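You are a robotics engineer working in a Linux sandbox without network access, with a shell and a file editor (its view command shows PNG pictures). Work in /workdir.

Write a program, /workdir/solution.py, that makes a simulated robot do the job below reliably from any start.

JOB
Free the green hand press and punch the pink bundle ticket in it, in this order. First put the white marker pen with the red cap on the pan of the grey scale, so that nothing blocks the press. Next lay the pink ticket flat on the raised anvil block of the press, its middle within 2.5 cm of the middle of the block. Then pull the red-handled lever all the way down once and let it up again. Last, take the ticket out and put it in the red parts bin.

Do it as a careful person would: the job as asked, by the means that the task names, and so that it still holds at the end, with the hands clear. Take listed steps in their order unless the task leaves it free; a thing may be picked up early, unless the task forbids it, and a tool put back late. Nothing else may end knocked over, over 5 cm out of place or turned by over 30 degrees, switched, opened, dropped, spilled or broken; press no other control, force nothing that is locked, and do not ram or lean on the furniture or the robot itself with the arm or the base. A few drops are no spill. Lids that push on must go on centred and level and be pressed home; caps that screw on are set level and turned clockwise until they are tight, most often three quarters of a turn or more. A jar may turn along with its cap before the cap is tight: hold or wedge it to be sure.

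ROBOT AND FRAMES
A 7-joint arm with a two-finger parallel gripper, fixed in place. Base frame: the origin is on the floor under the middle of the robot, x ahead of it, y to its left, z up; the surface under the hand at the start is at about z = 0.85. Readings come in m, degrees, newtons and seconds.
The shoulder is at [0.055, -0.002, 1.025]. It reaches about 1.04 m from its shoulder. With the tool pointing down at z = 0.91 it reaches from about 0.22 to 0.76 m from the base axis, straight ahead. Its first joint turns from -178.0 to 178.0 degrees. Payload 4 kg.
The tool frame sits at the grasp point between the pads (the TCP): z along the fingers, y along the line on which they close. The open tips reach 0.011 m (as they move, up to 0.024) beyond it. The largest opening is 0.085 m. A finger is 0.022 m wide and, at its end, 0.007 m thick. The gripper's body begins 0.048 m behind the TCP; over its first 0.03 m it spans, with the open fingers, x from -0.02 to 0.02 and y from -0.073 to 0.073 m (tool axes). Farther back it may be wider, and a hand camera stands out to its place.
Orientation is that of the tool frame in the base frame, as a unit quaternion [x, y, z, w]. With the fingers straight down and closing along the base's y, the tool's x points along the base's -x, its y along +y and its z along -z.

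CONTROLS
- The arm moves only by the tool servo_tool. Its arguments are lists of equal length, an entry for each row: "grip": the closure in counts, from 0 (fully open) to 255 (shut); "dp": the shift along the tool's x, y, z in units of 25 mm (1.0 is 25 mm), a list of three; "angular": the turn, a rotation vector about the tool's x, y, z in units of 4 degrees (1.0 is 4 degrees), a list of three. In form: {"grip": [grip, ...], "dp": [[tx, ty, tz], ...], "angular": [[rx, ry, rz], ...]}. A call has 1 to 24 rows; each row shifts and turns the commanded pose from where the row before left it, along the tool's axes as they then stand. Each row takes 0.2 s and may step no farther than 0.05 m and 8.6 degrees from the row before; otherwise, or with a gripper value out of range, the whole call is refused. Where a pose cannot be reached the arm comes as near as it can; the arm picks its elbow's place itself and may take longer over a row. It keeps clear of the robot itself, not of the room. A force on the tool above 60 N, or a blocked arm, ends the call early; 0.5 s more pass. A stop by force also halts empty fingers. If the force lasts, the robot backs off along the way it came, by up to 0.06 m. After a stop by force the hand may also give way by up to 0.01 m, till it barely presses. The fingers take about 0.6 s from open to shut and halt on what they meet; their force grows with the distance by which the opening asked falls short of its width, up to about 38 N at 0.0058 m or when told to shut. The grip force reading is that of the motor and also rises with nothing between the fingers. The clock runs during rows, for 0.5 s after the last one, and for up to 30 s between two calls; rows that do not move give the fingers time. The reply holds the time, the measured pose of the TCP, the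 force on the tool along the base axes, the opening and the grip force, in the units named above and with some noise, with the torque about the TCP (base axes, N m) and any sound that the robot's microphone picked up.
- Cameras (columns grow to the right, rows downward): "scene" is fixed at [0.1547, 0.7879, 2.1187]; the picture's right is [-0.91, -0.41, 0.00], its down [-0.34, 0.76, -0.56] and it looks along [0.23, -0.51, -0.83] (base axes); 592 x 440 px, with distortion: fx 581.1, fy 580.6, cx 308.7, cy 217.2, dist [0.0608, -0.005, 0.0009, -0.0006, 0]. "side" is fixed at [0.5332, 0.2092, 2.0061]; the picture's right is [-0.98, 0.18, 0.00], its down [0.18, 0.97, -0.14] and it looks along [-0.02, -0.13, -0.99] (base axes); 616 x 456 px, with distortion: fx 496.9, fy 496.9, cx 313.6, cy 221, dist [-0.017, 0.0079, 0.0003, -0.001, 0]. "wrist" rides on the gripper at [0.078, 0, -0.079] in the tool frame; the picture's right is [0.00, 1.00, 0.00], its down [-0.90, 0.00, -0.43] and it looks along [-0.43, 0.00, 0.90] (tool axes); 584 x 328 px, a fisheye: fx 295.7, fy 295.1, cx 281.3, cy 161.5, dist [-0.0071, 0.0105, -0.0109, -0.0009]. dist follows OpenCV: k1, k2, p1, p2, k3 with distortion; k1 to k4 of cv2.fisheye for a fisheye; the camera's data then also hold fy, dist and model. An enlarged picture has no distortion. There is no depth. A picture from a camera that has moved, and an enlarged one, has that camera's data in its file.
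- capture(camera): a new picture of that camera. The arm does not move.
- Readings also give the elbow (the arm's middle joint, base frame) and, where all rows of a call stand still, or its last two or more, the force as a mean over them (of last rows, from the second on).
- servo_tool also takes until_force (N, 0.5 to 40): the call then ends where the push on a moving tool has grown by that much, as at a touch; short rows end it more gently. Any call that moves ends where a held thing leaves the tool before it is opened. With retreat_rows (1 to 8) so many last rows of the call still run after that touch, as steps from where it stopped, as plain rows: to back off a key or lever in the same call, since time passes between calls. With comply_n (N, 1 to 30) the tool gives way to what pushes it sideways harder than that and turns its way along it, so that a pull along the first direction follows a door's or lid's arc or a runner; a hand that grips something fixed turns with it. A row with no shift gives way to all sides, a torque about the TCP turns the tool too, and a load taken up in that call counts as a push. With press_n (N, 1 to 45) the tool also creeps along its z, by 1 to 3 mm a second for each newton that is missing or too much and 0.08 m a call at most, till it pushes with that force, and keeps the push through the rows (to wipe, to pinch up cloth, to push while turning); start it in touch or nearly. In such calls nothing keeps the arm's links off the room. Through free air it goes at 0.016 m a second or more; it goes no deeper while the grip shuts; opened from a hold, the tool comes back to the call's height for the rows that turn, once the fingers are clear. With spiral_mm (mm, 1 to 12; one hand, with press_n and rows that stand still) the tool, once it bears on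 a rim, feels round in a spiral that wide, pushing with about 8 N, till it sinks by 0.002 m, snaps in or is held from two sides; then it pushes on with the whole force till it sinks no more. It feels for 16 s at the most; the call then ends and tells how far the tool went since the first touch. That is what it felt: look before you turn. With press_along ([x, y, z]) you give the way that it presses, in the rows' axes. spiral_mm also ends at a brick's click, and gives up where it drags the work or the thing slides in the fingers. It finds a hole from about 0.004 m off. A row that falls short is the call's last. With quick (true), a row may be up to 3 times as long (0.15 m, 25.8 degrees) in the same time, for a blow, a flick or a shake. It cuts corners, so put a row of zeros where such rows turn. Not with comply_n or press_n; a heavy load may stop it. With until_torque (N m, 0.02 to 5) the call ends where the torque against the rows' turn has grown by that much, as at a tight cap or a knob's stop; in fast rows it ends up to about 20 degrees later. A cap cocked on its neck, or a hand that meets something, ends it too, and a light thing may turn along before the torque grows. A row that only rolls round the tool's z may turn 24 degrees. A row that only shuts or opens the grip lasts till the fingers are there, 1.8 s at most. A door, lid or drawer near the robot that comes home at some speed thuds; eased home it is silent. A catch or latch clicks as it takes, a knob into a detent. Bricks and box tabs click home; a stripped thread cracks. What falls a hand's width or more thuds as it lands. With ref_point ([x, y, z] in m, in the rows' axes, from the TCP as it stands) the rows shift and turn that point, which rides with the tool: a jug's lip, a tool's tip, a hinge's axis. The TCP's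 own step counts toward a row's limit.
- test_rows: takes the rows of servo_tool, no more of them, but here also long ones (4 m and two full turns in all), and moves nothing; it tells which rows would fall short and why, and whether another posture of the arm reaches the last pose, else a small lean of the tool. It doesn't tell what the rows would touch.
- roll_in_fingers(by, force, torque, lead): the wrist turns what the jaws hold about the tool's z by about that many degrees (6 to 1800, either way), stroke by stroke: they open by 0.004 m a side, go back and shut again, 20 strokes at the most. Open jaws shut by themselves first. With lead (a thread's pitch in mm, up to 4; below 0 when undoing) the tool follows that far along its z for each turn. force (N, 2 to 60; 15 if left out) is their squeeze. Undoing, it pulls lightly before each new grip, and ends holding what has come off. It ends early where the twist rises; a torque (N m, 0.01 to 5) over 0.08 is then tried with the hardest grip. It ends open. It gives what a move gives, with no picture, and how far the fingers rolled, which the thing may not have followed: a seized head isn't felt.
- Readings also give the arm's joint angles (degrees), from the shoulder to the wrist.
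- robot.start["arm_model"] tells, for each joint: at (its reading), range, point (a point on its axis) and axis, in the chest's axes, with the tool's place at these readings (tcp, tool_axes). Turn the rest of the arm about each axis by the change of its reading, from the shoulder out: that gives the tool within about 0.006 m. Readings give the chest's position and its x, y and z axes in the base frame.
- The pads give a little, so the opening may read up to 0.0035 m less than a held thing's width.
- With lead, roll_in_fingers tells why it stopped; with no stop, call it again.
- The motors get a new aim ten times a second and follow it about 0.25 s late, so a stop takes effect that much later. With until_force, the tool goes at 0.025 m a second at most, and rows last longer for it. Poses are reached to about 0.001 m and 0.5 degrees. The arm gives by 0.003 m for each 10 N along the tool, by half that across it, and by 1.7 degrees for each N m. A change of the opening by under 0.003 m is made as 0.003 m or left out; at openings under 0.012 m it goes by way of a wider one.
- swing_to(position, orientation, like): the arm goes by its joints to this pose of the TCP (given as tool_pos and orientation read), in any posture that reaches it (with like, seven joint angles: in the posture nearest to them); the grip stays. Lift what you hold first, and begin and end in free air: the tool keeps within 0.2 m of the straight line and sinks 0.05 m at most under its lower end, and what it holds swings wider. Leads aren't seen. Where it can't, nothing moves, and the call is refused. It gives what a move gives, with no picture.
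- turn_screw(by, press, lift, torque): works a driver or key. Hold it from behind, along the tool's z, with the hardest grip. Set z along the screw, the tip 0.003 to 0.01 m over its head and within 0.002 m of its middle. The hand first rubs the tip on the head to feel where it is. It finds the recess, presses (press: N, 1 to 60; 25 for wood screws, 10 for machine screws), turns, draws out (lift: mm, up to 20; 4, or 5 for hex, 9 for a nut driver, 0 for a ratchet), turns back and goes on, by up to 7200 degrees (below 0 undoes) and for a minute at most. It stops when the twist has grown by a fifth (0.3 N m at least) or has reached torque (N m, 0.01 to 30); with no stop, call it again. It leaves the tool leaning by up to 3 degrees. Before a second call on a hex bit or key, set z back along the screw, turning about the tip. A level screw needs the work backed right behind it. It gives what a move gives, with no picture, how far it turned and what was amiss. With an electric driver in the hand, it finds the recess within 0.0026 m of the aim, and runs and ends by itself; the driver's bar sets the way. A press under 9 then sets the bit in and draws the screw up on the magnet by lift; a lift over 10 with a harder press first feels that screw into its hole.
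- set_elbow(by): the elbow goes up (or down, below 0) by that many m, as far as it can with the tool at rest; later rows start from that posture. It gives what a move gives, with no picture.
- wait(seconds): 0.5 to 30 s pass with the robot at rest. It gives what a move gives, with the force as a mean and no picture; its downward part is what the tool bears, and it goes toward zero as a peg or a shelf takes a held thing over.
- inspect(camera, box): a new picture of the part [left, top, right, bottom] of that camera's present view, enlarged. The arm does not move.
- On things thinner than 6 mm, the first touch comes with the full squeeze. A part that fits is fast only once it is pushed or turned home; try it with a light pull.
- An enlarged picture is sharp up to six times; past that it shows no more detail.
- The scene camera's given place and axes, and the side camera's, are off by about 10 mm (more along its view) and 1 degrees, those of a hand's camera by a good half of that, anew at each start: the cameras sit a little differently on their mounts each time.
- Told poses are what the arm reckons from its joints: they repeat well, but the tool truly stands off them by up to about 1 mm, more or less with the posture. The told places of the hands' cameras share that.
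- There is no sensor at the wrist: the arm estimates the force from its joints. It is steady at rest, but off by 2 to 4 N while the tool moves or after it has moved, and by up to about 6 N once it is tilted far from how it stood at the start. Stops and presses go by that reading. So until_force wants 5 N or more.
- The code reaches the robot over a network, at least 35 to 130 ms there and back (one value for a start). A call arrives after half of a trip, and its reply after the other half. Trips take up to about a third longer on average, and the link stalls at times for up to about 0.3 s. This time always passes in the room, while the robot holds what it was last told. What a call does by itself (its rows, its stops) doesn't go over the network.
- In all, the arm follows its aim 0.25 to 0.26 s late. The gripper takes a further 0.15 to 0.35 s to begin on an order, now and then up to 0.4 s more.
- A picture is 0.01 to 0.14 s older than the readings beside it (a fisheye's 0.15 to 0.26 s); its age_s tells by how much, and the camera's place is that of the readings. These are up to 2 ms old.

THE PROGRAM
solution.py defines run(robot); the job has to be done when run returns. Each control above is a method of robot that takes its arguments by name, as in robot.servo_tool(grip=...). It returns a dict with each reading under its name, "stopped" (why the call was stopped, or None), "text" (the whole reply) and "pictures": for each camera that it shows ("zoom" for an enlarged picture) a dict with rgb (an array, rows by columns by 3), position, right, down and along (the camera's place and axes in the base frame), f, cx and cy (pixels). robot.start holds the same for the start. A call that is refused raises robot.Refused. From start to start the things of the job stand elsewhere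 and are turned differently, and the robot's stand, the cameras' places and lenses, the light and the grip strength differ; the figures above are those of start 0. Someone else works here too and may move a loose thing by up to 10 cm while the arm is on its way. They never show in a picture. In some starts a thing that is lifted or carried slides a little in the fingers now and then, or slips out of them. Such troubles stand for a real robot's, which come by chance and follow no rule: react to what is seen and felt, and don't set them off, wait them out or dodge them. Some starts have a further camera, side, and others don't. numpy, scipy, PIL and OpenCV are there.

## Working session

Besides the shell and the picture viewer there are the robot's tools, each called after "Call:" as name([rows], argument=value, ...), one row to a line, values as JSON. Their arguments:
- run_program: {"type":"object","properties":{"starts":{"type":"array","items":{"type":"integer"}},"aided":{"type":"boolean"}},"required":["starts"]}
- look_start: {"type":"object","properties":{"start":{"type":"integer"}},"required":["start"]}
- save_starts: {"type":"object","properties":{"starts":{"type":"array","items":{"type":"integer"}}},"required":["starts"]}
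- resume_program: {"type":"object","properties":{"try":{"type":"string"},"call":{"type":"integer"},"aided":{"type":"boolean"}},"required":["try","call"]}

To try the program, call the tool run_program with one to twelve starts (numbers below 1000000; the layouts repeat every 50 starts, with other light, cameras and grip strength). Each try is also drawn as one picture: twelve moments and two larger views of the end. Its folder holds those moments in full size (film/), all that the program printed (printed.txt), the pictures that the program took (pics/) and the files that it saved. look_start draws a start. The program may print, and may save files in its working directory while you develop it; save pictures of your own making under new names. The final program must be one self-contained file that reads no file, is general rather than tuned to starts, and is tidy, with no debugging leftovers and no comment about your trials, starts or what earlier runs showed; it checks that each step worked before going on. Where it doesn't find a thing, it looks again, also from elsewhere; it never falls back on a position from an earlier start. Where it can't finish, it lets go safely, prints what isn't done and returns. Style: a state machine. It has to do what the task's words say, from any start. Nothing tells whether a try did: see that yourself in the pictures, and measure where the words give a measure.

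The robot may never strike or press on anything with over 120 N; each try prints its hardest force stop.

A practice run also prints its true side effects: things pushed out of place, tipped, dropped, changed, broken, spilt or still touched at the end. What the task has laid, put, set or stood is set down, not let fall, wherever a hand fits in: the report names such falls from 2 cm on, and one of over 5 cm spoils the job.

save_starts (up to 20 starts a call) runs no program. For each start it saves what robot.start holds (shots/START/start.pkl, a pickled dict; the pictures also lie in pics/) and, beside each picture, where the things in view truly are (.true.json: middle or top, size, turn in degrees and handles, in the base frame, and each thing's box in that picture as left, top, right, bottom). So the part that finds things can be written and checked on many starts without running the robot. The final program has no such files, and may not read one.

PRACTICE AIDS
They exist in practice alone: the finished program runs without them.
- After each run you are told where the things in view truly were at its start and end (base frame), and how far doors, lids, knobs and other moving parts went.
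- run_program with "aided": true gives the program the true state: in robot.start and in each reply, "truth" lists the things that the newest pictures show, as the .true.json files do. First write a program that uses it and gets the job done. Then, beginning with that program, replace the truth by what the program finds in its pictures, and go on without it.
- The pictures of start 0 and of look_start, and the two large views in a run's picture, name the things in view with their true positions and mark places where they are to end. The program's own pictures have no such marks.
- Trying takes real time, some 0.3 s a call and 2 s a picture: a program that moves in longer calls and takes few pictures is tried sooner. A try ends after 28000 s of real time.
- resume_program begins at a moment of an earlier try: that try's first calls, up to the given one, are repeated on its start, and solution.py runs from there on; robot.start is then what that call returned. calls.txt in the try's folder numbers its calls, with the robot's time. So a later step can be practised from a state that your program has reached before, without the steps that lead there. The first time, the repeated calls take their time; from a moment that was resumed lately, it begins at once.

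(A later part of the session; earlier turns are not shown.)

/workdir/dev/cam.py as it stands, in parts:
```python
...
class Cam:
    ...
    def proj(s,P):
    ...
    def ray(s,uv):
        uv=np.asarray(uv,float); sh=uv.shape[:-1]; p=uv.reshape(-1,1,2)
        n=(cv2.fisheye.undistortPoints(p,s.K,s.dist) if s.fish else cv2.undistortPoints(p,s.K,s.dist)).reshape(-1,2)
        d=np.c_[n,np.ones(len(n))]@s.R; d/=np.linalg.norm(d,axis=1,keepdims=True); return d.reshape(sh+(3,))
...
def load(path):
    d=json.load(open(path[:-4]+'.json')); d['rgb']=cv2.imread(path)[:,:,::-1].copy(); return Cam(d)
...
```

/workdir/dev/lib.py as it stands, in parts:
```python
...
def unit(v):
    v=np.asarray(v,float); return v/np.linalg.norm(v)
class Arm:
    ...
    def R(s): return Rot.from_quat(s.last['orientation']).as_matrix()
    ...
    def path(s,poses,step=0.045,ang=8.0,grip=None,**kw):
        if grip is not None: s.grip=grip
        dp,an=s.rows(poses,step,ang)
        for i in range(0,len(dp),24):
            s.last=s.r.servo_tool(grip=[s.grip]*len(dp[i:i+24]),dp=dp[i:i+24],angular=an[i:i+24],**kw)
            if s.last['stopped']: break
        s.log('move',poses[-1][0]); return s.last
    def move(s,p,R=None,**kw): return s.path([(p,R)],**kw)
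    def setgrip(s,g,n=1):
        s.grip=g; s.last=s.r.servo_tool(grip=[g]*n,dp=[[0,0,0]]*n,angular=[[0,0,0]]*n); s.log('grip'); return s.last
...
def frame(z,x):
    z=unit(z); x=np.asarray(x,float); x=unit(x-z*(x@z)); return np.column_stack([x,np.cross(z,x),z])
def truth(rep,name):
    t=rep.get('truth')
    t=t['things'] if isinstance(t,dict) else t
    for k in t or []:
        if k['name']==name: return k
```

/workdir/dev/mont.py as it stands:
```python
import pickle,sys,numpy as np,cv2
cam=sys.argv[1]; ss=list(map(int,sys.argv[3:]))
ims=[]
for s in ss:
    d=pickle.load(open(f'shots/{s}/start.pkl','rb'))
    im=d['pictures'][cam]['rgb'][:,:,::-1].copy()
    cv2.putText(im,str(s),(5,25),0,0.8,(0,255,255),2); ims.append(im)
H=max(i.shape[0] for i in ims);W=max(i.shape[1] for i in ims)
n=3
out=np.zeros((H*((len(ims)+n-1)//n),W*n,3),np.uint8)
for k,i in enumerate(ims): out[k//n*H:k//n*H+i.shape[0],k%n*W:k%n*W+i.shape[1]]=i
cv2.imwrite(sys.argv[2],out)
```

View /workdir/dev/m1.png

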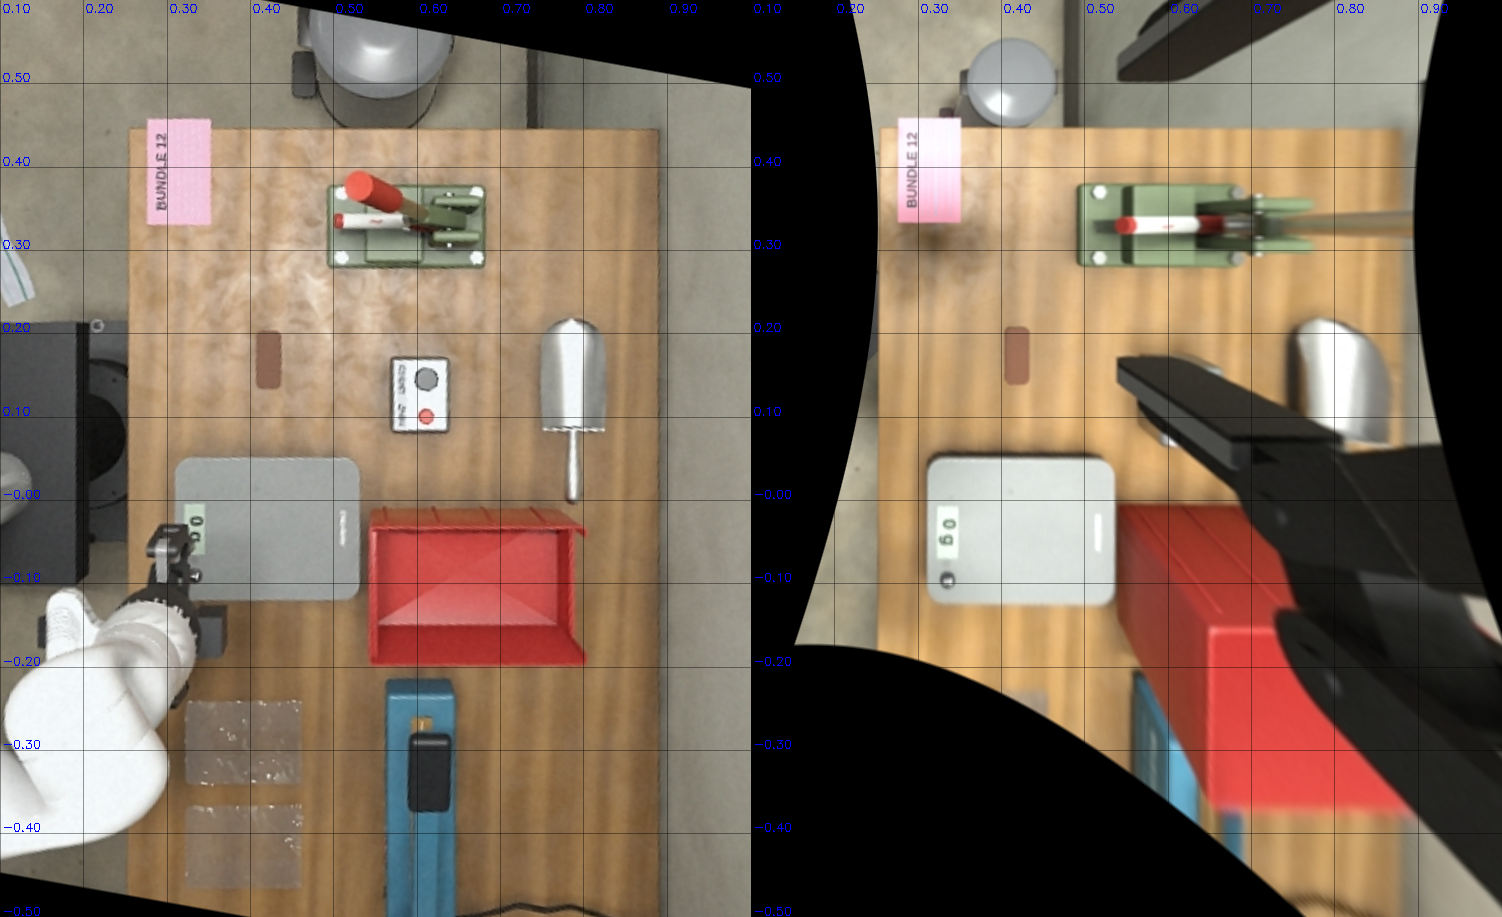

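View /workdir/dev/m2.png

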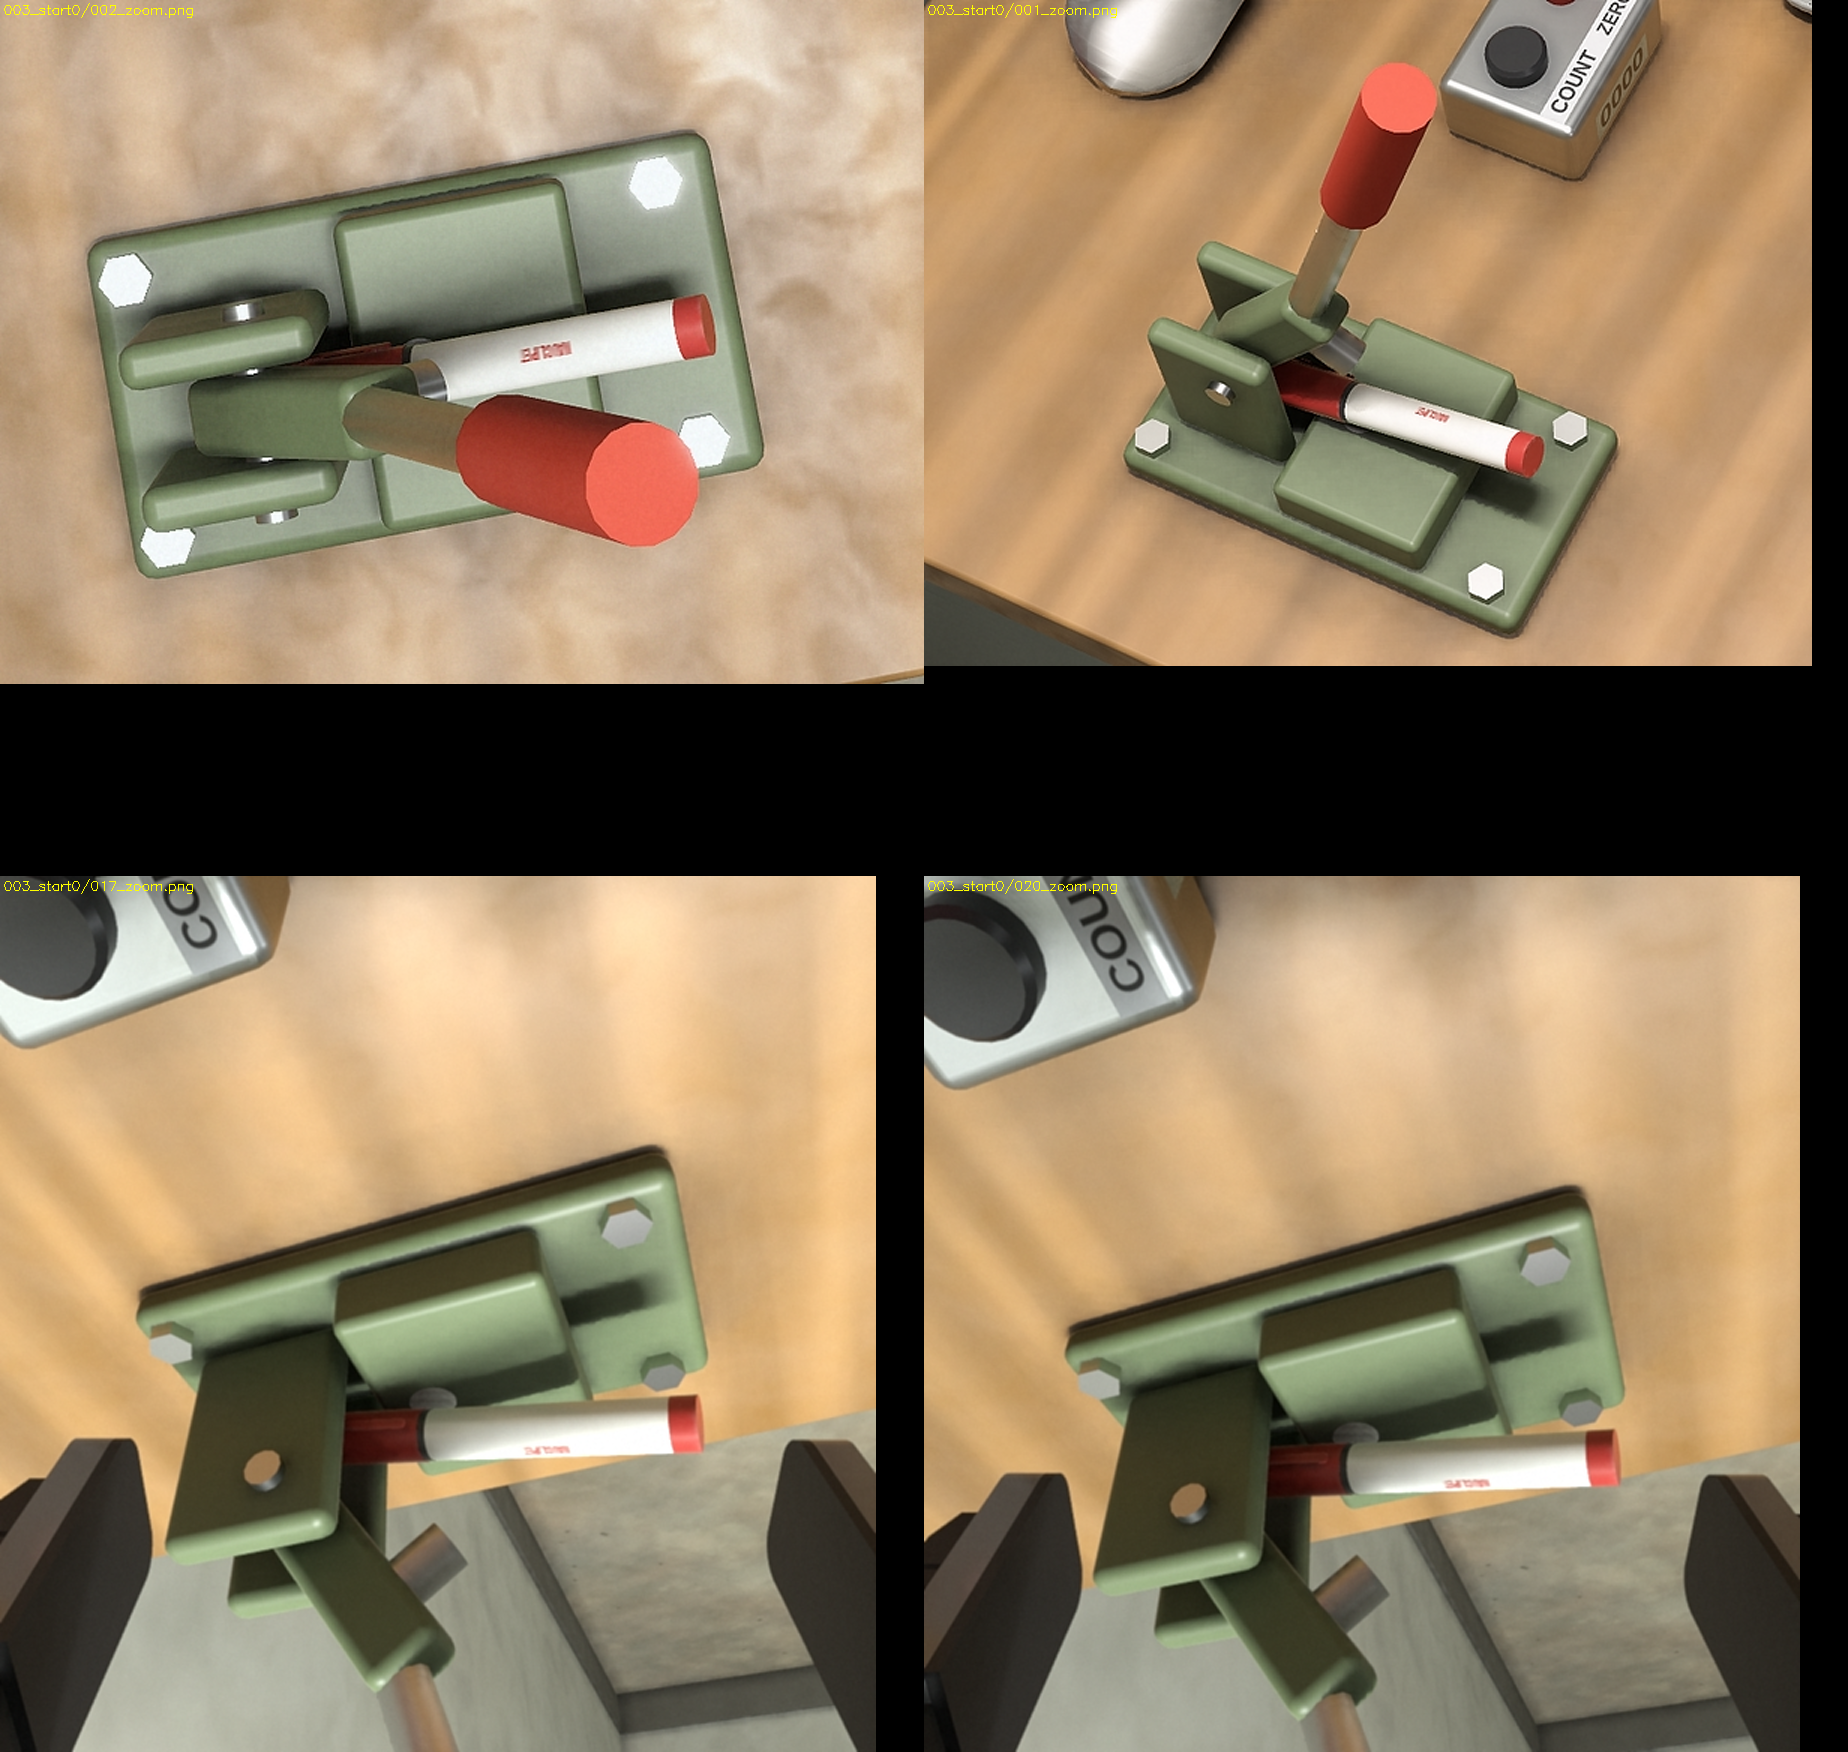

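```bash
cd /workdir; cat > dev/t2.py <<'E'
import sys; sys.path.insert(0,'dev')
from cam import *
from scipy.optimize import least_squares
from scipy.spatial.transform import Rotation as Rot
P='runs/003_start0/pics/%s_zoom.png'
cams={k:load(P%k) for k in ['002','001','017','009','012']}
s=lambda x,y,ox=0,oy=0:((x-ox+0.5)/1.5-0.5,(y-oy+0.5)/1.5-0.5)
g=lambda x,y,ox,oy:(x*1848/1708-ox,y*1848/1708-oy)
obs={'002':{'bFR':s(656,182),'bFL':s(703,441),'bBR':s(125,280),'bBL':s(168,544),'pen':s(703,324),'h':s(641,484),'aFR':s(558,190),'aBR':s(341,226),'aBL':s(390,522),'cRF':s(305,324),'cRB':s(127,356),'pinR':s(241,305)},
'001':{'bFR':s(1570,428,924),'bFL':s(1485,580,924),'bBL':s(1151,435,924),'pen':s(1530,457,924),'h':s(1398,97,924),'aFR':s(1510,375,924),'aFL':s(1413,547,924),'aBL':s(1281,487,924),'aBR':s(1376,324,924),'cRB':s(1214,247,924)},
'017':{'bFR':s(627,1228,0,876),'bFL':s(662,1377,0,876),'bBR':s(171,1347,0,876),'pen':s(700,1424,0,876),'aFR':s(545,1283,0,876),'aBR':s(341,1330,0,876),'cRF':s(328,1526,0,876),'cRB':s(175,1556,0,876),'pinR':s(262,1468,0,876),'die':s(433,1399,0,876),'punch':s(452,1543,0,876)},
'009':{'bFR':g(697,861,616,584),'bFL':g(918,861,616,584),'pen':g(807,971,616,584),'aFR':g(686,950,616,584),'aFL':g(929,950,616,584)},
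'012':{'bFR':g(127,1381,0,1168),'bFL':g(370,1381,0,1168),'pen':g(247,1526,0,1168),'aFR':g(122,1468,0,1168),'aFL':g(375,1468,0,1168)}}
names=sorted({n for o in obs.values() for n in o}); ck=list(cams)
def res(x):
    pts={n:x[3*i:3*i+3] for i,n in enumerate(names)}; r=[]; o=3*len(names)
    for j,k in enumerate(ck):
        c=cams[k]; jj=min(j,2); e=x[o+6*jj:o+6*jj+6]
        for n,uv in obs[k].items():
            q=Rot.from_rotvec(e[3:]).apply(c.R@(pts[n]-c.c)+e[:3]); r+=list((q[:2]/q[2]*c.K[0,0]+c.K[:2,2]-uv)/1.5)
    for jj in range(3): e=x[o+6*jj:o+6*jj+6]; r+=list(e[:3]/0.006)+list(e[3:]/0.01)
    r+=[(pts['die'][1]-0.33)/0.001,(pts['punch'][1]-0.33)/0.001,(pts['die'][0]-0.591)/0.001,(pts['aFR'][2]-0.8895)/0.0005,(pts['pinR'][2]-0.925)/0.0005,(pts['pinR'][0]-0.636)/0.0005,(pts['bFR'][1]+pts['bFL'][1]-0.66)/0.0005]
    return np.array(r)
x=np.r_[np.tile([0.58,0.33,0.9],len(names)),np.zeros(18)]
o=least_squares(res,x); print(np.sqrt(np.mean(o.fun**2)))
for i,n in enumerate(names): print(n,np.round((o.x[3*i:3*i+3]-[0.591,0.33,0.85])*1000,1))
print(np.round(o.x[-18:].reshape(3,6),4))
E
python3 dev/t2.py
```

```text
0.5355900879503709
aBL [15.2 42.1 39.2]
aBR [ 15.5 -41.7  38.5]
aFL [-47.3  42.5  37.2]
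aFR [-49.1 -41.6  39.3]
bBL [80.9 39.1 26.8]
bBR [ 81.9 -36.9  21.8]
bFL [-76.6  37.7  21.2]
bFR [-76.7 -37.8  21.9]
cRB [ 74.5 -21.7  94.8]
cRF [ 25.2 -21.6  94.9]
die [-0.2  0.1 39.1]
h [-58.4   0.9 335.8]
pen [-82.8  -0.4  71. ]
pinR [ 44.7 -28.3  74.9]
punch [-5.7  0.  94.9]
[[-0.0038 -0.0026 -0.0041  0.0008  0.0082  0.0043]
 [ 0.0014  0.0004  0.0018 -0.0016  0.0088 -0.0019]
 [ 0.0035 -0.0089  0.0026 -0.0016 -0.005   0.0093]]
```

```bash
cd /workdir; cat > dev/kin.py <<'E'
import numpy as np
from scipy.spatial.transform import Rotation as Rot
from scipy.optimize import least_squares
def rotm(a,t):
    K=np.array([[0,-a[2],a[1]],[a[2],0,-a[0]],[-a[1],a[0],0]]); return np.eye(3)+np.sin(t)*K+(1-np.cos(t))*K@K
class Kin:
    def __init__(s,start):
        m=start['arm_model']; c=np.array(start['chest position']); A=np.array(start['chest axes']).T
        s.at=np.array(m['at']); s.rng=np.array(m['range']); s.pt=np.array(m['point'])@A.T+c
        s.ax=np.array(m['axis'])@A.T; s.ax/=np.linalg.norm(s.ax,axis=1,keepdims=True)
        s.tcp=A@np.array(m['tcp'])+c; s.R0=Rot.from_matrix(A@np.array(m['tool_axes']).T).as_matrix()
    def fk(s,q):
        R=np.eye(3); t=np.zeros(3); pts=[];axs=[]
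        for i in range(7):
            pts.append(R@s.pt[i]+t); axs.append(R@s.ax[i])
            Q=rotm(s.ax[i],np.radians(q[i]-s.at[i])); t=R@(s.pt[i]-Q@s.pt[i])+t; R=R@Q
        return R@s.tcp+t,R@s.R0,np.array(pts),np.array(axs)
    def ik(s,p,R,q0,pref=None,it=60):
        q=np.array(q0,float); mid=s.rng.mean(1); half=(s.rng[:,1]-s.rng[:,0])/2
        for k in range(it):
            tp,tR,pts,axs=s.fk(q)
            e=np.r_[p-tp,0.3*Rot.from_matrix(R@tR.T).as_rotvec()]
            J=np.vstack([np.cross(axs,tp-pts).T,0.3*axs.T])
            Ji=J.T@np.linalg.inv(J@J.T+1e-4*np.eye(6)); dq=Ji@e
            if k<it-10:
                g=-((q-mid)/half)**5*0.3
                if pref is not None: g=g+np.radians(pref-q)*0.1*np.array([0,0,1,0,0,0,0])
                dq+=(np.eye(7)-Ji@J)@g
            dq*=min(1,0.3/np.abs(dq).max()); q=np.clip(q+np.degrees(dq),s.rng[:,0],s.rng[:,1])
        return q,np.linalg.norm(e)
E
cat > dev/t3.py <<'E'
import sys,pickle,json; sys.path.insert(0,'dev')
from kin import *; from lib import frame
np.set_printoptions(precision=0,suppress=True,linewidth=200)
def bench(s):
    th={t['name']:t for c in ['scene','side'] for t in json.load(open(f'shots/{s}/pics/000_{c}.true.json'))['things']}
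    a=th['snap press anvil']; return np.r_[a['top'][:2],0.85],Rot.from_euler('z',a['yaw']+90,degrees=True).as_matrix(),th
S=lambda d:np.sin(np.radians(d));C=lambda d:np.cos(np.radians(d))
if __name__=='__main__':
  for s in [0,5,19,7,16,27]:
    st=pickle.load(open(f'shots/{s}/start.pkl','rb')); k=Kin(st); o,B,th=bench(s)
    print('start',s,np.array(st['joint angles']))
    P={'pen':([-0.06,0,0.08],[S(22),0,-C(22)],[-1,0,0]),'scale':([-0.19,-0.36,0.04],[S(30),0,-C(30)],[-1,0,0]),'slide':([-0.3,0,0.02],[0,0,-1],[-1,0,0])}
    for sg in [1,-1]:
        P[f'edge{sg}']=([-0.40,-0.04,0.0],[1,0,0],[0,sg,0]);P[f'anvil{sg}']=([-0.066,-0.06,0.06],[C(12),0,-S(12)],[0,sg,0])
        P[f'lev0{sg}']=([-0.055,0,0.32],[S(22),0,-C(22)],[0,sg,0]);P[f'lev1{sg}']=([-0.21,0,0.13],[C(12),0,-S(12)],[0,sg,0])
    for n,(p,z,x) in P.items():
        p=o+B@p; R=B@frame(z,x); az=np.degrees(np.arctan2(p[1],p[0]))
        q,e=k.ik(p,R,[az,20,0,100,0,60,90],pref=np.zeros(7)); print('  ',n,q,'%.4f'%e,np.round(k.fk(q)[2][3]*100))
E
python3 dev/t3.py; python3 - <<'E'
import sys,pickle; sys.path.insert(0,'/workdir/dev')
from kin import *
st=pickle.load(open('/workdir/shots/0/start.pkl','rb')); k=Kin(st)
print(k.fk([25.0, 27.1, -53.2, 110.7, 66.3, 62.6, 67.9])[0]); print(np.round(k.fk([0]*7)[2],3),np.round(k.fk([0]*7)[3],2),k.fk([0]*7)[:2])
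E
```

```text
start 0 [ -73.   30. -106.   90.   30.   98.  149.]
   pen [ 35.  32. -12.  91.  31.  46. 116.] 0.0000 [ 24.  12. 138.]
   scale [  3.   7.  14. 145.  59.  -8. 130.] 0.0312 [ 11.  -0. 144.]
   slide [ 45.  27. -14. 109.   9.  45. 117.] 0.0000 [ 20.  13. 140.]
   edge1 [124.  71.   4. 119.  58.  81. -97.] 0.0000 [-16.  33. 116.]
   anvil1 [ 84.  56.  34. 132. -55. -56.  72.] 0.0000 [ 10.  35. 126.]
   lev01 [44. 25.  2. 56. 14. 83. 49.] 0.0000 [ 19.  12. 141.]
   lev11 [ 91.  39.   6. 129.  90.  74. -78.] 0.0000 [  6.  27. 135.]
   edge-1 [123.  71.   2. 119.  58.  83.  82.] 0.0000 [-15.  34. 116.]
   anvil-1 [ 66.  51.   9. 131. 122.  73.  84.] 0.0000 [ 20.  30. 129.]
   lev0-1 [ 13.  48. -94.  54.  78. 109. 175.] 0.1419 [ 36.   6. 131.]
   lev1-1 [ 91.  39.   5. 129.  90.  74. 102.] 0.0000 [  6.  27. 135.]
start 5 [  -6.    0.    1.   91.    0.   89. -173.]
   pen [ 41.  28.  -9.  98.  30.  44. 111.] 0.0000 [ 21.  12. 140.]
   scale [-21.  -0.  -9. 145.  67.  -7. 125.] 0.1060 [  5.  -0. 145.]
   slide [ 52.  24. -12. 114.   7.  43. 112.] 0.0000 [ 17.  13. 141.]
   edge1 [130.  71.   2. 114.  51.  85. -93.] 0.0000 [-19.  31. 116.]
   anvil1 [108.  71.  60. 137. -46. -33.  48.] 0.0000 [ -6.  38. 116.]
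   lev01 [48. 19.  2. 64. 15. 81. 44.] 0.0000 [ 16.  10. 142.]
   lev11 [ 99.  39.   5. 129.  82.  76. -77.] 0.0000 [  2.  26. 135.]
   edge-1 [128.  71.  -0. 114.  52.  87.  86.] 0.0000 [-18.  32. 116.]
   anvil-1 [ 74.  52.   9. 135. 114.  74.  81.] 0.0000 [ 16.  32. 128.]
   lev0-1 [  12.   48. -101.   62.   78.  113.  175.] 0.0941 [ 36.   5. 131.]
   lev1-1 [ 98.  39.   4. 129.  82.  77. 103.] 0.0000 [  3.  26. 135.]
start 19 [  68.   37.  121.   93.  -32.  106. -131.]
   pen [ 54.  42.  -7.  71.  27.  58. 109.] 0.0000 [ 23.  22. 134.]
   scale [ 36.   7.  -5. 145.  85.  20.  59.] 0.0361 [ 10.   2. 144.]
   slide [ 64.  38.  -9.  87.   6.  55. 106.] 0.0000 [ 18.  23. 136.]
   edge1 [125.  73.  12.  90.  57.  90. -70.] 0.0000 [-16.  33. 115.]
   anvil1 [106.  64.  48. 110.  84.  35. -74.] 0.0000 [ -4.  37. 120.]
   lev01 [58. 42.  5. 26. 15. 99. 39.] 0.0000 [ 21.  24. 134.]
   lev11 [ 99.  48.   9. 100.  77.  77. -56.] 0.0000 [  2.  31. 131.]
   edge-1 [123.  73.   9.  90.  59.  92. 109.] 0.0000 [-15.  34. 115.]
   anvil-1 [ 81.  54.   9. 109.  98.  67. 107.] 0.0000 [ 12.  34. 127.]
   lev0-1 [ 46.  48. -59.  25.  67. 108. 175.] 0.1737 [ 28.  22. 131.]
   lev1-1 [ 97.  48.   6. 100.  78.  78. 124.] 0.0000 [  3.  31. 131.]
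start 7 [ -66.   29. -105.   90.   29.   98.  143.]
   pen [-46.  32.  -9.  90.  30.  47. 111.] 0.0000 [ 21. -16. 138.]
   scale [-102.    1.  -16.  145.  151.    5.   26.] 0.0939 [  5.  -1. 145.]
   slide [-35.  28. -11. 107.   7.  46. 111.] 0.0000 [ 22. -12. 140.]
   edge1 [ 46.  72.  17. 110.  49.  77. -80.] 0.0000 [ 34.  28. 115.]
   anvil1 [ 25.  83.  75. 129. -20. -14.  19.] 0.0000 [ 44.  17. 107.]
   lev01 [-39.  25.   3.  55.  15.  85.  43.] 0.0000 [ 19. -12. 141.]
   lev11 [ 11.  41.  11. 122.  81.  73. -71.] 0.0000 [ 33.   5. 134.]
   edge-1 [ 43.  71.  12. 110.  51.  80.  97.] 0.0000 [ 36.  27. 116.]
   anvil-1 [-14.  51.  10. 128. 111.  70.  88.] 0.0000 [ 38.  -8. 129.]
   lev0-1 [-71.  46. -91.  54.  76. 110. 175.] 0.1149 [ 15. -29. 132.]
   lev1-1 [ 10.  41.   9. 122.  82.  74. 109.] 0.0000 [ 33.   4. 134.]
start 16 [103. -18.  75.  93.  17.  92. 151.]
   pen [-38.  52.  -7.  51.  25.  66. 116.] 0.0000 [ 32. -21. 129.]
   scale [-52.  14.  -1. 137.  76.  19.  70.] 0.0000 [ 12.  -8. 143.]
   slide [-29.  45.  -9.  73.   7.  63. 110.] 0.0000 [ 32. -15. 132.]
   edge1 [ 32.  75.  20.  88.  59.  82. -65.] 0.0000 [ 41.  21. 113.]
   anvil1 [ 12.  72.  58.  98.  71.  25. -60.] 0.0000 [ 45.   8. 115.]
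   lev01 [-40.  64.  24.   2.  -8. 117.  42.] 0.1880 [ 35. -25. 120.]
   lev11 [  5.  51.  13.  91.  79.  71. -50.] 0.0000 [ 39.   2. 129.]
   edge-1 [ 29.  74.  16.  87.  62.  85. 114.] 0.0000 [ 42.  19. 114.]
   anvil-1 [-13.  57.  11.  97.  99.  62. 115.] 0.0000 [ 40.  -9. 125.]
   lev0-1 [-32.  61. -10.   2.  37. 113. 175.] 0.2641 [ 37. -20. 123.]
   lev1-1 [  2.  51.   8.  91.  81.  74. 130.] 0.0000 [ 39.   0. 129.]
start 27 [-21.  25. -54.  70.  20.  95. 151.]
   pen [ -5.  38. -11.  79.  29.  52. 116.] 0.0000 [ 32.  -3. 136.]
   scale [ -3.  10.  40. 145.  53.  -6. 122.] 0.0073 [ 14.  -1. 144.]
   slide [  4.  33. -13.  98.   9.  50. 115.] 0.0000 [ 28.   1. 138.]
   edge1 [ 81.  72.  15. 112.  58.  76. -85.] 0.0000 [ 13.  39. 116.]
   anvil1 [ 59.  77.  68. 122. -41. -20.  46.] 0.0000 [ 28.  35. 112.]
   lev01 [ 2. 35.  3. 40. 13. 90. 48.] 0.0000 [ 30.   0. 137.]
   lev11 [ 47.  42.  10. 118.  89.  70. -69.] 0.0000 [ 26.  20. 134.]
   edge-1 [ 79.  71.  12. 112.  60.  78.  93.] 0.0000 [ 14.  39. 116.]
   anvil-1 [ 24.  52.  11. 121. 116.  67.  93.] 0.0000 [ 37.  13. 128.]
   lev0-1 [-19.  47. -78.  38.  74. 106. 175.] 0.1809 [ 34. -11. 132.]
   lev1-1 [ 46.  42.   9. 118.  89.  71. 111.] 0.0000 [ 26.  20. 134.]
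[0.40015645 0.33081158 0.97059572]
[[ 6.000e-02 -0.000e+00  8.960e-01]
 [ 6.000e-02 -5.000e-03  1.025e+00]
 [ 6.000e-02 -1.200e-02  1.235e+00]
 [ 6.000e-02 -5.000e-03  1.446e+00]
 [ 6.000e-02  1.000e-03  1.654e+00]
 [ 6.000e-02  1.000e-03  1.760e+00]
 [ 6.000e-02  1.000e-03  1.927e+00]] [[ 0.  0.  1.]
 [-0.  1.  0.]
 [ 0. -0. -1.]
 [-0.  1. -0.]
 [ 0. -0. -1.]
 [-0.  1. -0.]
 [ 0. -0. -1.]] (array([5.99839940e-02, 1.28916599e-03, 2.06947161e+00]), array([[-9.99999989e-01, -5.21710679e-05, -1.40469594e-04],
       [ 5.21549507e-05, -9.99999992e-01,  1.14739653e-04],
       [-1.40475579e-04,  1.14732325e-04,  9.99999984e-01]]))
```

```bash
cd /workdir; cat > dev/t4.py <<'E'
import sys; sys.path.insert(0,'dev')
from cam import *
def tri(obs):
    A=np.zeros((3,3));b=np.zeros(3)
    for c,uv in obs:
        d=c.ray(np.array(uv,float)); M=np.eye(3)-np.outer(d,d); A+=M;b+=M@c.c
    p=np.linalg.solve(A,b); return p,[np.round(np.linalg.norm(c.proj(p)-uv),1) for c,uv in obs]
L=lambda s,c='scene':load(f'shots/{s}/pics/000_{c}.png')
print('pole',tri([(L(0),(500,372)),(L(1),(565,358)),(L(2),(55,352)),(L(3),(500,268)),(L(4),(528,412)),(L(6),(517,258)),(L(0,'side'),(541,232))]))
print('corner FL',tri([(L(0),(405,356)),(L(1),(444,371)),(L(3),(418,307)),(L(4),(416,395))]))
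E
python3 dev/t4.py; python3 dev/mont.py side dev/m1.png 0 2 7 16 19 27
```

```text
pole (array([-0.05243068,  0.14749937,  0.77287355]), [np.float64(14.4), np.float64(21.2), np.float64(6.6), np.float64(12.4), np.float64(25.7), np.float64(30.4), np.float64(9.3)])
corner FL (array([0.16783682, 0.19087124, 0.69048904]), [np.float64(8.5), np.float64(5.2), np.float64(9.7), np.float64(10.9)])
```

View /workdir/dev/m1.png

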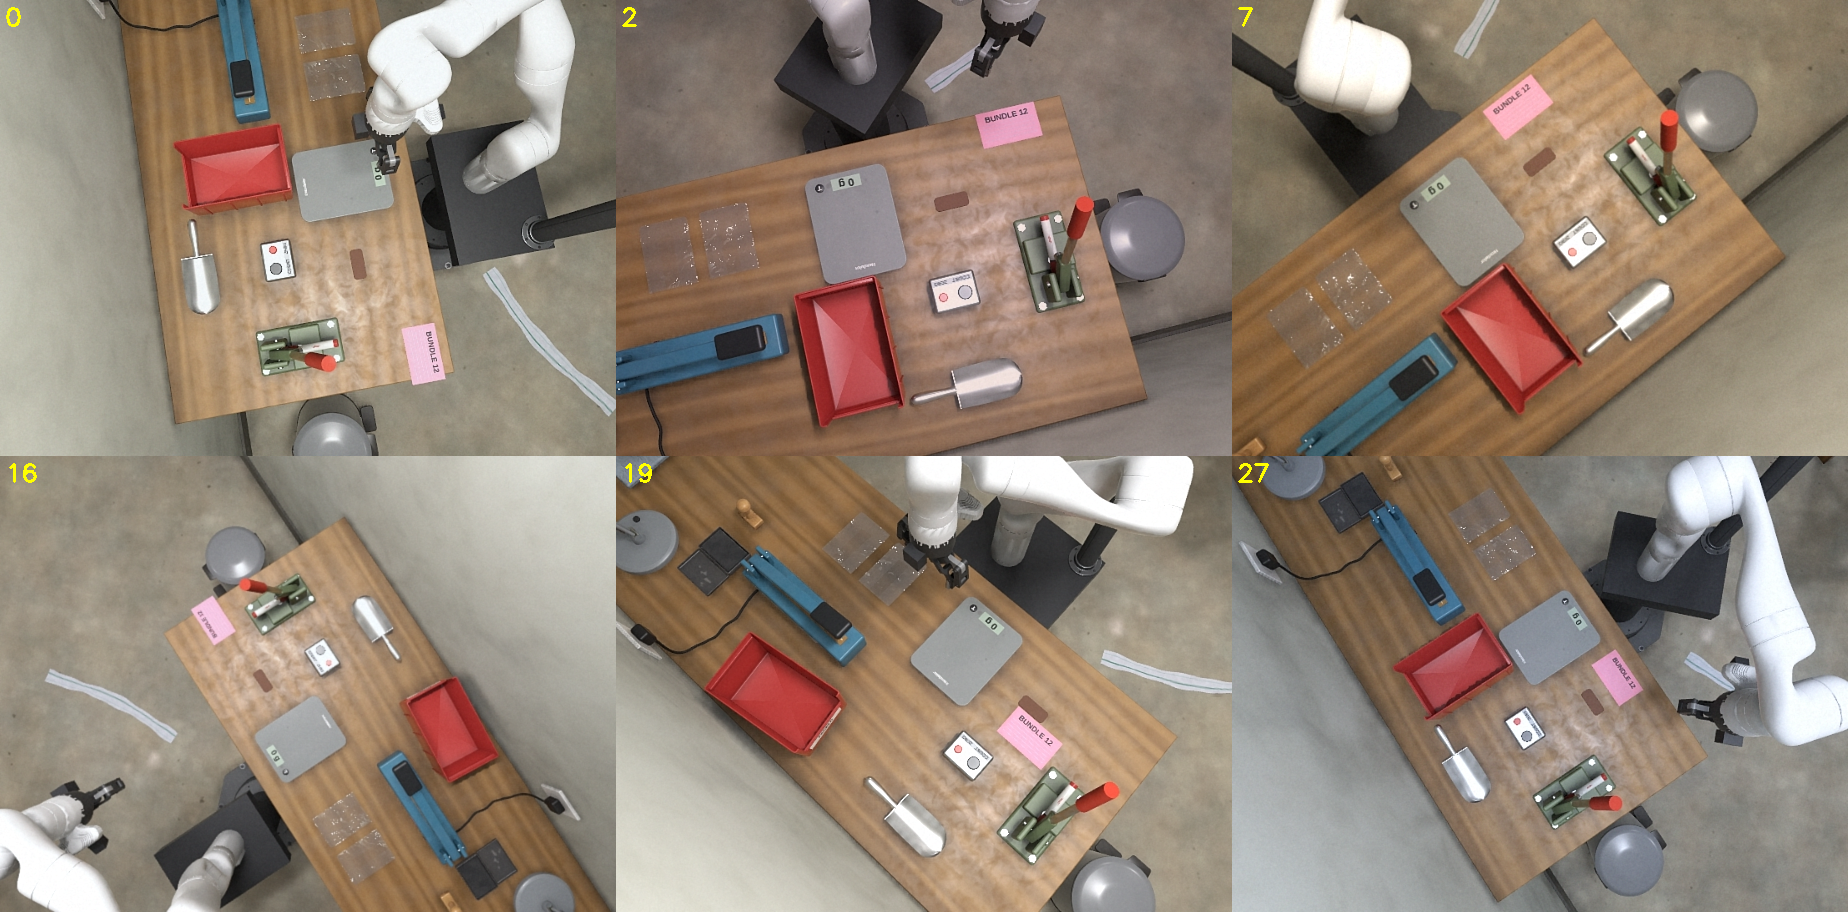

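```bash
cd /workdir; cat > dev/e2.py <<'E'
S=lambda d:np.sin(np.radians(d));C=lambda d:np.cos(np.radians(d))
def rot(ax,d): return Rot.from_rotvec(unit(ax)*np.radians(d)).as_matrix()
def run(robot):
    a=Arm(robot); k=Kin(robot.start)
    an=truth(robot.start,'snap press anvil'); o=np.r_[an['top'][:2],0.85]; B=rot([0,0,1],an['yaw']+90)
    W=lambda *p:o+B@np.array(p); F=lambda z,x:B@frame(z,x)
    def show(*names):
        r=robot.capture(camera='side')
        for n in names:
            t=truth(r,n)
            if t: print('   TRUE',n,np.round(B.T@(np.array(t['centre'])-o)*1000),t.get('yaw'),t.get('tilt'),t.get('foot_top_z'),t.get('now'))
    def zoom(p,half=60,cams=('scene',)):
        for c in cams:
            uv=Cam(robot.start['pictures'][c]).proj(p); h,w=robot.start['pictures'][c]['rgb'].shape[:2]
            x=int(np.clip(uv[0],half,w-half)); y=int(np.clip(uv[1],half,h-half))
            robot.inspect(camera=c,box=[x-half,y-half,x+half,y+half])
    def swing(p,R):
        az=np.degrees(np.arctan2(p[1],p[0])); q,e=k.ik(p,R,[az,20,0,100,0,60,90],pref=np.zeros(7)); print('ik',np.round(q),e); a.swing(p,R,q)
    d=np.array([-C(13),0,S(13)])
    Rp=rot(d,25)@frame([S(5),0,-C(5)],[-1,0,0]); 
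    if Rp[1,2]<0: Rp=rot(d,-25)@frame([S(5),0,-C(5)],[-1,0,0])
    g=np.array([-0.018,0,0.057])+0.04*d; tcp=g-0.014*Rp[:,2]
    swing(W(-0.2,-0.1,0.25),B@Rp)
    a.move(W(*(tcp-0.07*Rp[:,2]+[-0.03,0,0])),B@Rp,grip=120)
    a.move(W(*(tcp-0.05*Rp[:,2])),step=0.02)
    a.move(W(*tcp),step=0.01)
    robot.capture(camera='wrist'); zoom(W(0,0,0.15),90,('scene','side'))
    a.setgrip(255); show('marker pen')
    a.move(W(*(tcp+0.09*d)),step=0.01); show('marker pen'); robot.capture(camera='wrist')
    # level it
    Rl=rot([0,1,0],-13)@frame([S(5),0,-C(5)],[-1,0,0])
    pc=np.array([-0.147,-0.36,0.018+0.009]); t2=pc+[-0.04,0,0]-0.014*Rl[:,2]
    a.move(W(*(t2+[0,0,0.04])),B@Rl); show('marker pen')
    a.move(W(*(t2+[0,0,-0.004])),step=0.005,until_force=5); show('marker pen'); zoom(a.p,60)
    a.setgrip(150); show('marker pen')
    a.move(a.p+[0,0,0.1]); show('marker pen'); robot.capture(camera='wrist')
    r=robot.capture(camera='side'); tk=B.T@(np.array(truth(r,'bundle ticket')['centre'])-o)
    Rd=F([0,0,-1],[-1,0,0]); off=np.array([0,-0.027,0]); tk[2]=0
    a.move(W(*(tk+off+[0,0,0.08])),Rd,grip=150)
    a.move(W(*(tk+off+[0,0,0.035])),Rd)
    a.move(W(*(tk+off+[0,0,0.01])),Rd,step=0.004,until_force=6); z=a.p[2]; zoom(a.p,50); robot.capture(camera='wrist')
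    tgt=np.array([-0.17,0.1015,z-0.85])
    a.move(W(*(tgt+off)),step=0.01,press_n=8); show('bundle ticket'); print(a.last['text'])
    a.move(a.p+[0,0,0.1]); show('bundle ticket'); robot.capture(camera='wrist')
E
cat dev/lib.py dev/cam.py dev/kin.py dev/e2.py > solution.py
```

```text
(no output)
```

Call:
run_program(starts=[0], aided=true)

```text
start 0: the program ran to its end; ended at 34 s after 33 calls; force stops 0; side effects: none; picture: runs/004_start0/film.png
truly, at the start (base frame, m): marker pen middle [0.573, 0.329, 0.907], turned 1.0 degrees; bench scale pan top [0.444, -0.03, 0.868], turned -90.0 degrees; bundle ticket middle [0.318, 0.396, 0.851], turned 90.0 degrees; snap press anvil top [0.591, 0.33, 0.89], turned -90.0 degrees; snap press lever middle [0.582, 0.33, 1.046], turned to -55.0 degrees (shut -55.0, open 0.0); packed bin middle [0.663, -0.08, 0.912], turned 90.0 degrees; bench scale tare button middle [0.34, -0.085, 0.869], slid to -0.0 (shut 0.0, open 0.002); bench scale middle [0.426, -0.03, 0.859], turned -90.0 degrees; leather tab middle [0.426, 0.17, 0.852], turned -90.0 degrees; zero key middle [0.612, 0.106, 0.897], slid to -0.0 (shut 0.0, open 0.005); poly bag middle [0.399, -0.29, 0.85], its own corners [[0.326, -0.24, 0.85], [0.326, -0.34, 0.851], [0.466, -0.34, 0.85], [0.466, -0.24, 0.85]], 100% lying open; count key middle [0.612, 0.149, 0.897], slid to -0.0 (shut 0.0, open 0.005); tally counter middle [0.606, 0.13, 0.871], turned -90.0 degrees; sealer arm middle [0.606, -0.336, 0.985], turned to -16.0 degrees (shut -16.0, open 0.0)
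truly, at the end (base frame, m): marker pen middle [0.444, -0.031, 0.877], turned 0.0 degrees; bench scale pan top [0.444, -0.03, 0.868], turned -90.0 degrees; bundle ticket middle [0.412, 0.371, 0.851], turned 91.0 degrees; snap press anvil top [0.591, 0.33, 0.89], turned -90.0 degrees; snap press lever middle [0.582, 0.33, 1.046], turned to -55.0 degrees (shut -55.0, open 0.0); packed bin middle [0.663, -0.08, 0.912], turned 90.0 degrees; leather tab middle [0.426, 0.17, 0.852], turned -90.0 degrees; count key middle [0.612, 0.149, 0.897], slid to -0.0 (shut 0.0, open 0.005); tally counter middle [0.606, 0.13, 0.871], turned -90.0 degrees; zero key middle [0.612, 0.106, 0.897], slid to -0.0 (shut 0.0, open 0.005); top left drawer unit drawer middle [0.513, 0.099, 0.729], slid to 0.0 (shut 0.0, open 0.475); bench scale middle [0.426, -0.03, 0.859], turned -90.0 degrees
truly, parts that move: snap press lever turns from -55 (shut) to 0 (open) degrees: -55 at the start, -55 to -55 on the way, -55 at the end; bench scale tare button slides from 0 (shut) to 2 (open) mm: -0 at the start, -0 to -0 on the way, -0 at the end; zero key slides from 0 (shut) to 5 (open) mm: -0 at the start, -0 to -0 on the way, -0 at the end; count key slides from 0 (shut) to 5 (open) mm: -0 at the start, -0 to -0 on the way, -0 at the end; sealer arm turns from -16 (shut) to 0 (open) degrees: -16 at the start, -16 to -16 on the way, -16 at the end; second left drawer unit drawer slides from 0 (shut) to 475 (open) mm: 0 at the start, 0 to 0 on the way, 0 at the end; top left drawer unit drawer slides from 0 (shut) to 475 (open) mm: 0 at the start, 0 to 0 on the way, 0 at the end
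r pen [-105.   -1.   77.] 0.0 13 [0.904, 0.951] None
move t 17.2 p [0.3997, -0.0307, 0.9307] err [ 0.  -0.7  0.4] F [1.2, -0.3, 0.3] w 0.0163 ff 37.5 q [-60.6, 7.7, -57.5, 130.1, 11.0, 28.2, 175.6]  
   TRUE marker pen [-147. -362.   66.] 0.0 19 [0.9, 0.932] None
move t 19.8 p [0.4, -0.0294, 0.8945] err [0.3 0.6 8.2] F [-0.1, 0.3, -0.8] w 0.0163 ff 37.9 q [-53.5, 14.7, -54.2, 134.4, 32.6, 21.3, 153.4] STOP stopped in row 9: the force on the tool changed by as much as was asked; the commanded pose now lies on the row's line, as far along as the tool got 
   TRUE marker pen [-146. -361.   30.] 0.0 19 [0.865, 0.895] None
grip t 21.2 p [0.3999, -0.0297, 0.8944] err None F [0.5, 0.3, -0.4] w 0.0353 ff 0.0 q [-53.4, 14.7, -54.1, 134.4, 32.7, 21.3, 153.2]  
   TRUE marker pen [-147. -361.   27.] 0.0 18 [0.866, 0.889] None
move t 22.8 p [0.4005, -0.0303, 0.9946] err [ 0.6 -0.6  0.2] F [1.3, 0.3, -1.2] w 0.0353 ff 0.1 q [-101.9, 10.9, -102.6, 121.7, 15.3, 43.6, 171.3]  
   TRUE marker pen [-147. -361.   27.] 0.0 18 [0.866, 0.889] None
move t 26.4 p [0.318, 0.3692, 0.9298] err [ 0.   0.2 -0.2] F [1.3, -1.1, -0.5] w 0.0353 ff 0.1 q [20.9, 36.9, -55.1, 94.7, 32.7, 65.8, 95.8]  
move t 27.3 p [0.3175, 0.3684, 0.8853] err [-0.5 -0.6  0.3] F [2.1, -0.5, 0.5] w 0.0353 ff 0.0 q [22.4, 40.1, -52.1, 98.5, 35.9, 59.7, 92.7]  
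move t 28.9 p [0.3186, 0.3689, 0.8752] err [ 0.6 -0.1 15.2] F [0.5, -0.4, 2.5] w 0.0353 ff 0.1 q [23.2, 41.0, -51.3, 98.8, 37.0, 58.9, 92.3] STOP stopped in row 5: the force on the tool changed by as much as was asked; the commanded pose now lies on the row's line, as far along as the tool got 
move t 32.0 p [0.4188, 0.4053, 0.8748] err [-2.2  0.8 -0.4] F [-4.1, -1.3, 8.6] w 0.0357 ff 1.0 q [23.5, 50.0, -48.8, 79.3, 38.4, 68.1, 103.8]  
   TRUE bundle ticket [-179.   41.    1.] 91.0 0 [0.85, 0.852] None
t: 32.0
tool_pos: [0.4188, 0.4053, 0.8748]
orientation: [-0.002, 1.0, -0.002, 0.0]
wrist_force: [-4.1, -1.3, 8.6]
torque: [-0.24, -0.26, -0.04]
grip_width: 0.0357
finger_force: 1.0
joint angles: [23.5, 50.0, -48.8, 79.3, 38.4, 68.1, 103.8]
elbow: [0.3563, 0.1199, 1.2991]
joints allow a turn about the tool's z of: [350.0, -80.0]
chest position: [-0.0002, -0.0002, 1.0249]
chest axes: [[1.0, 0.0, 0.0002], [0.0, 1.0, 0.0001], [-0.0002, -0.0001, 1.0]]
move t 33.4 p [0.4199, 0.4036, 0.9708] err [ 1.1 -1.7 -4. ] F [1.0, -0.4, 0.4] w 0.0353 ff 0.0 q [23.3, 44.0, -51.6, 70.8, 33.7, 80.1, 108.2]  
   TRUE bundle ticket [-179.   41.    1.] 91.0 0 [0.85, 0.852] None
```

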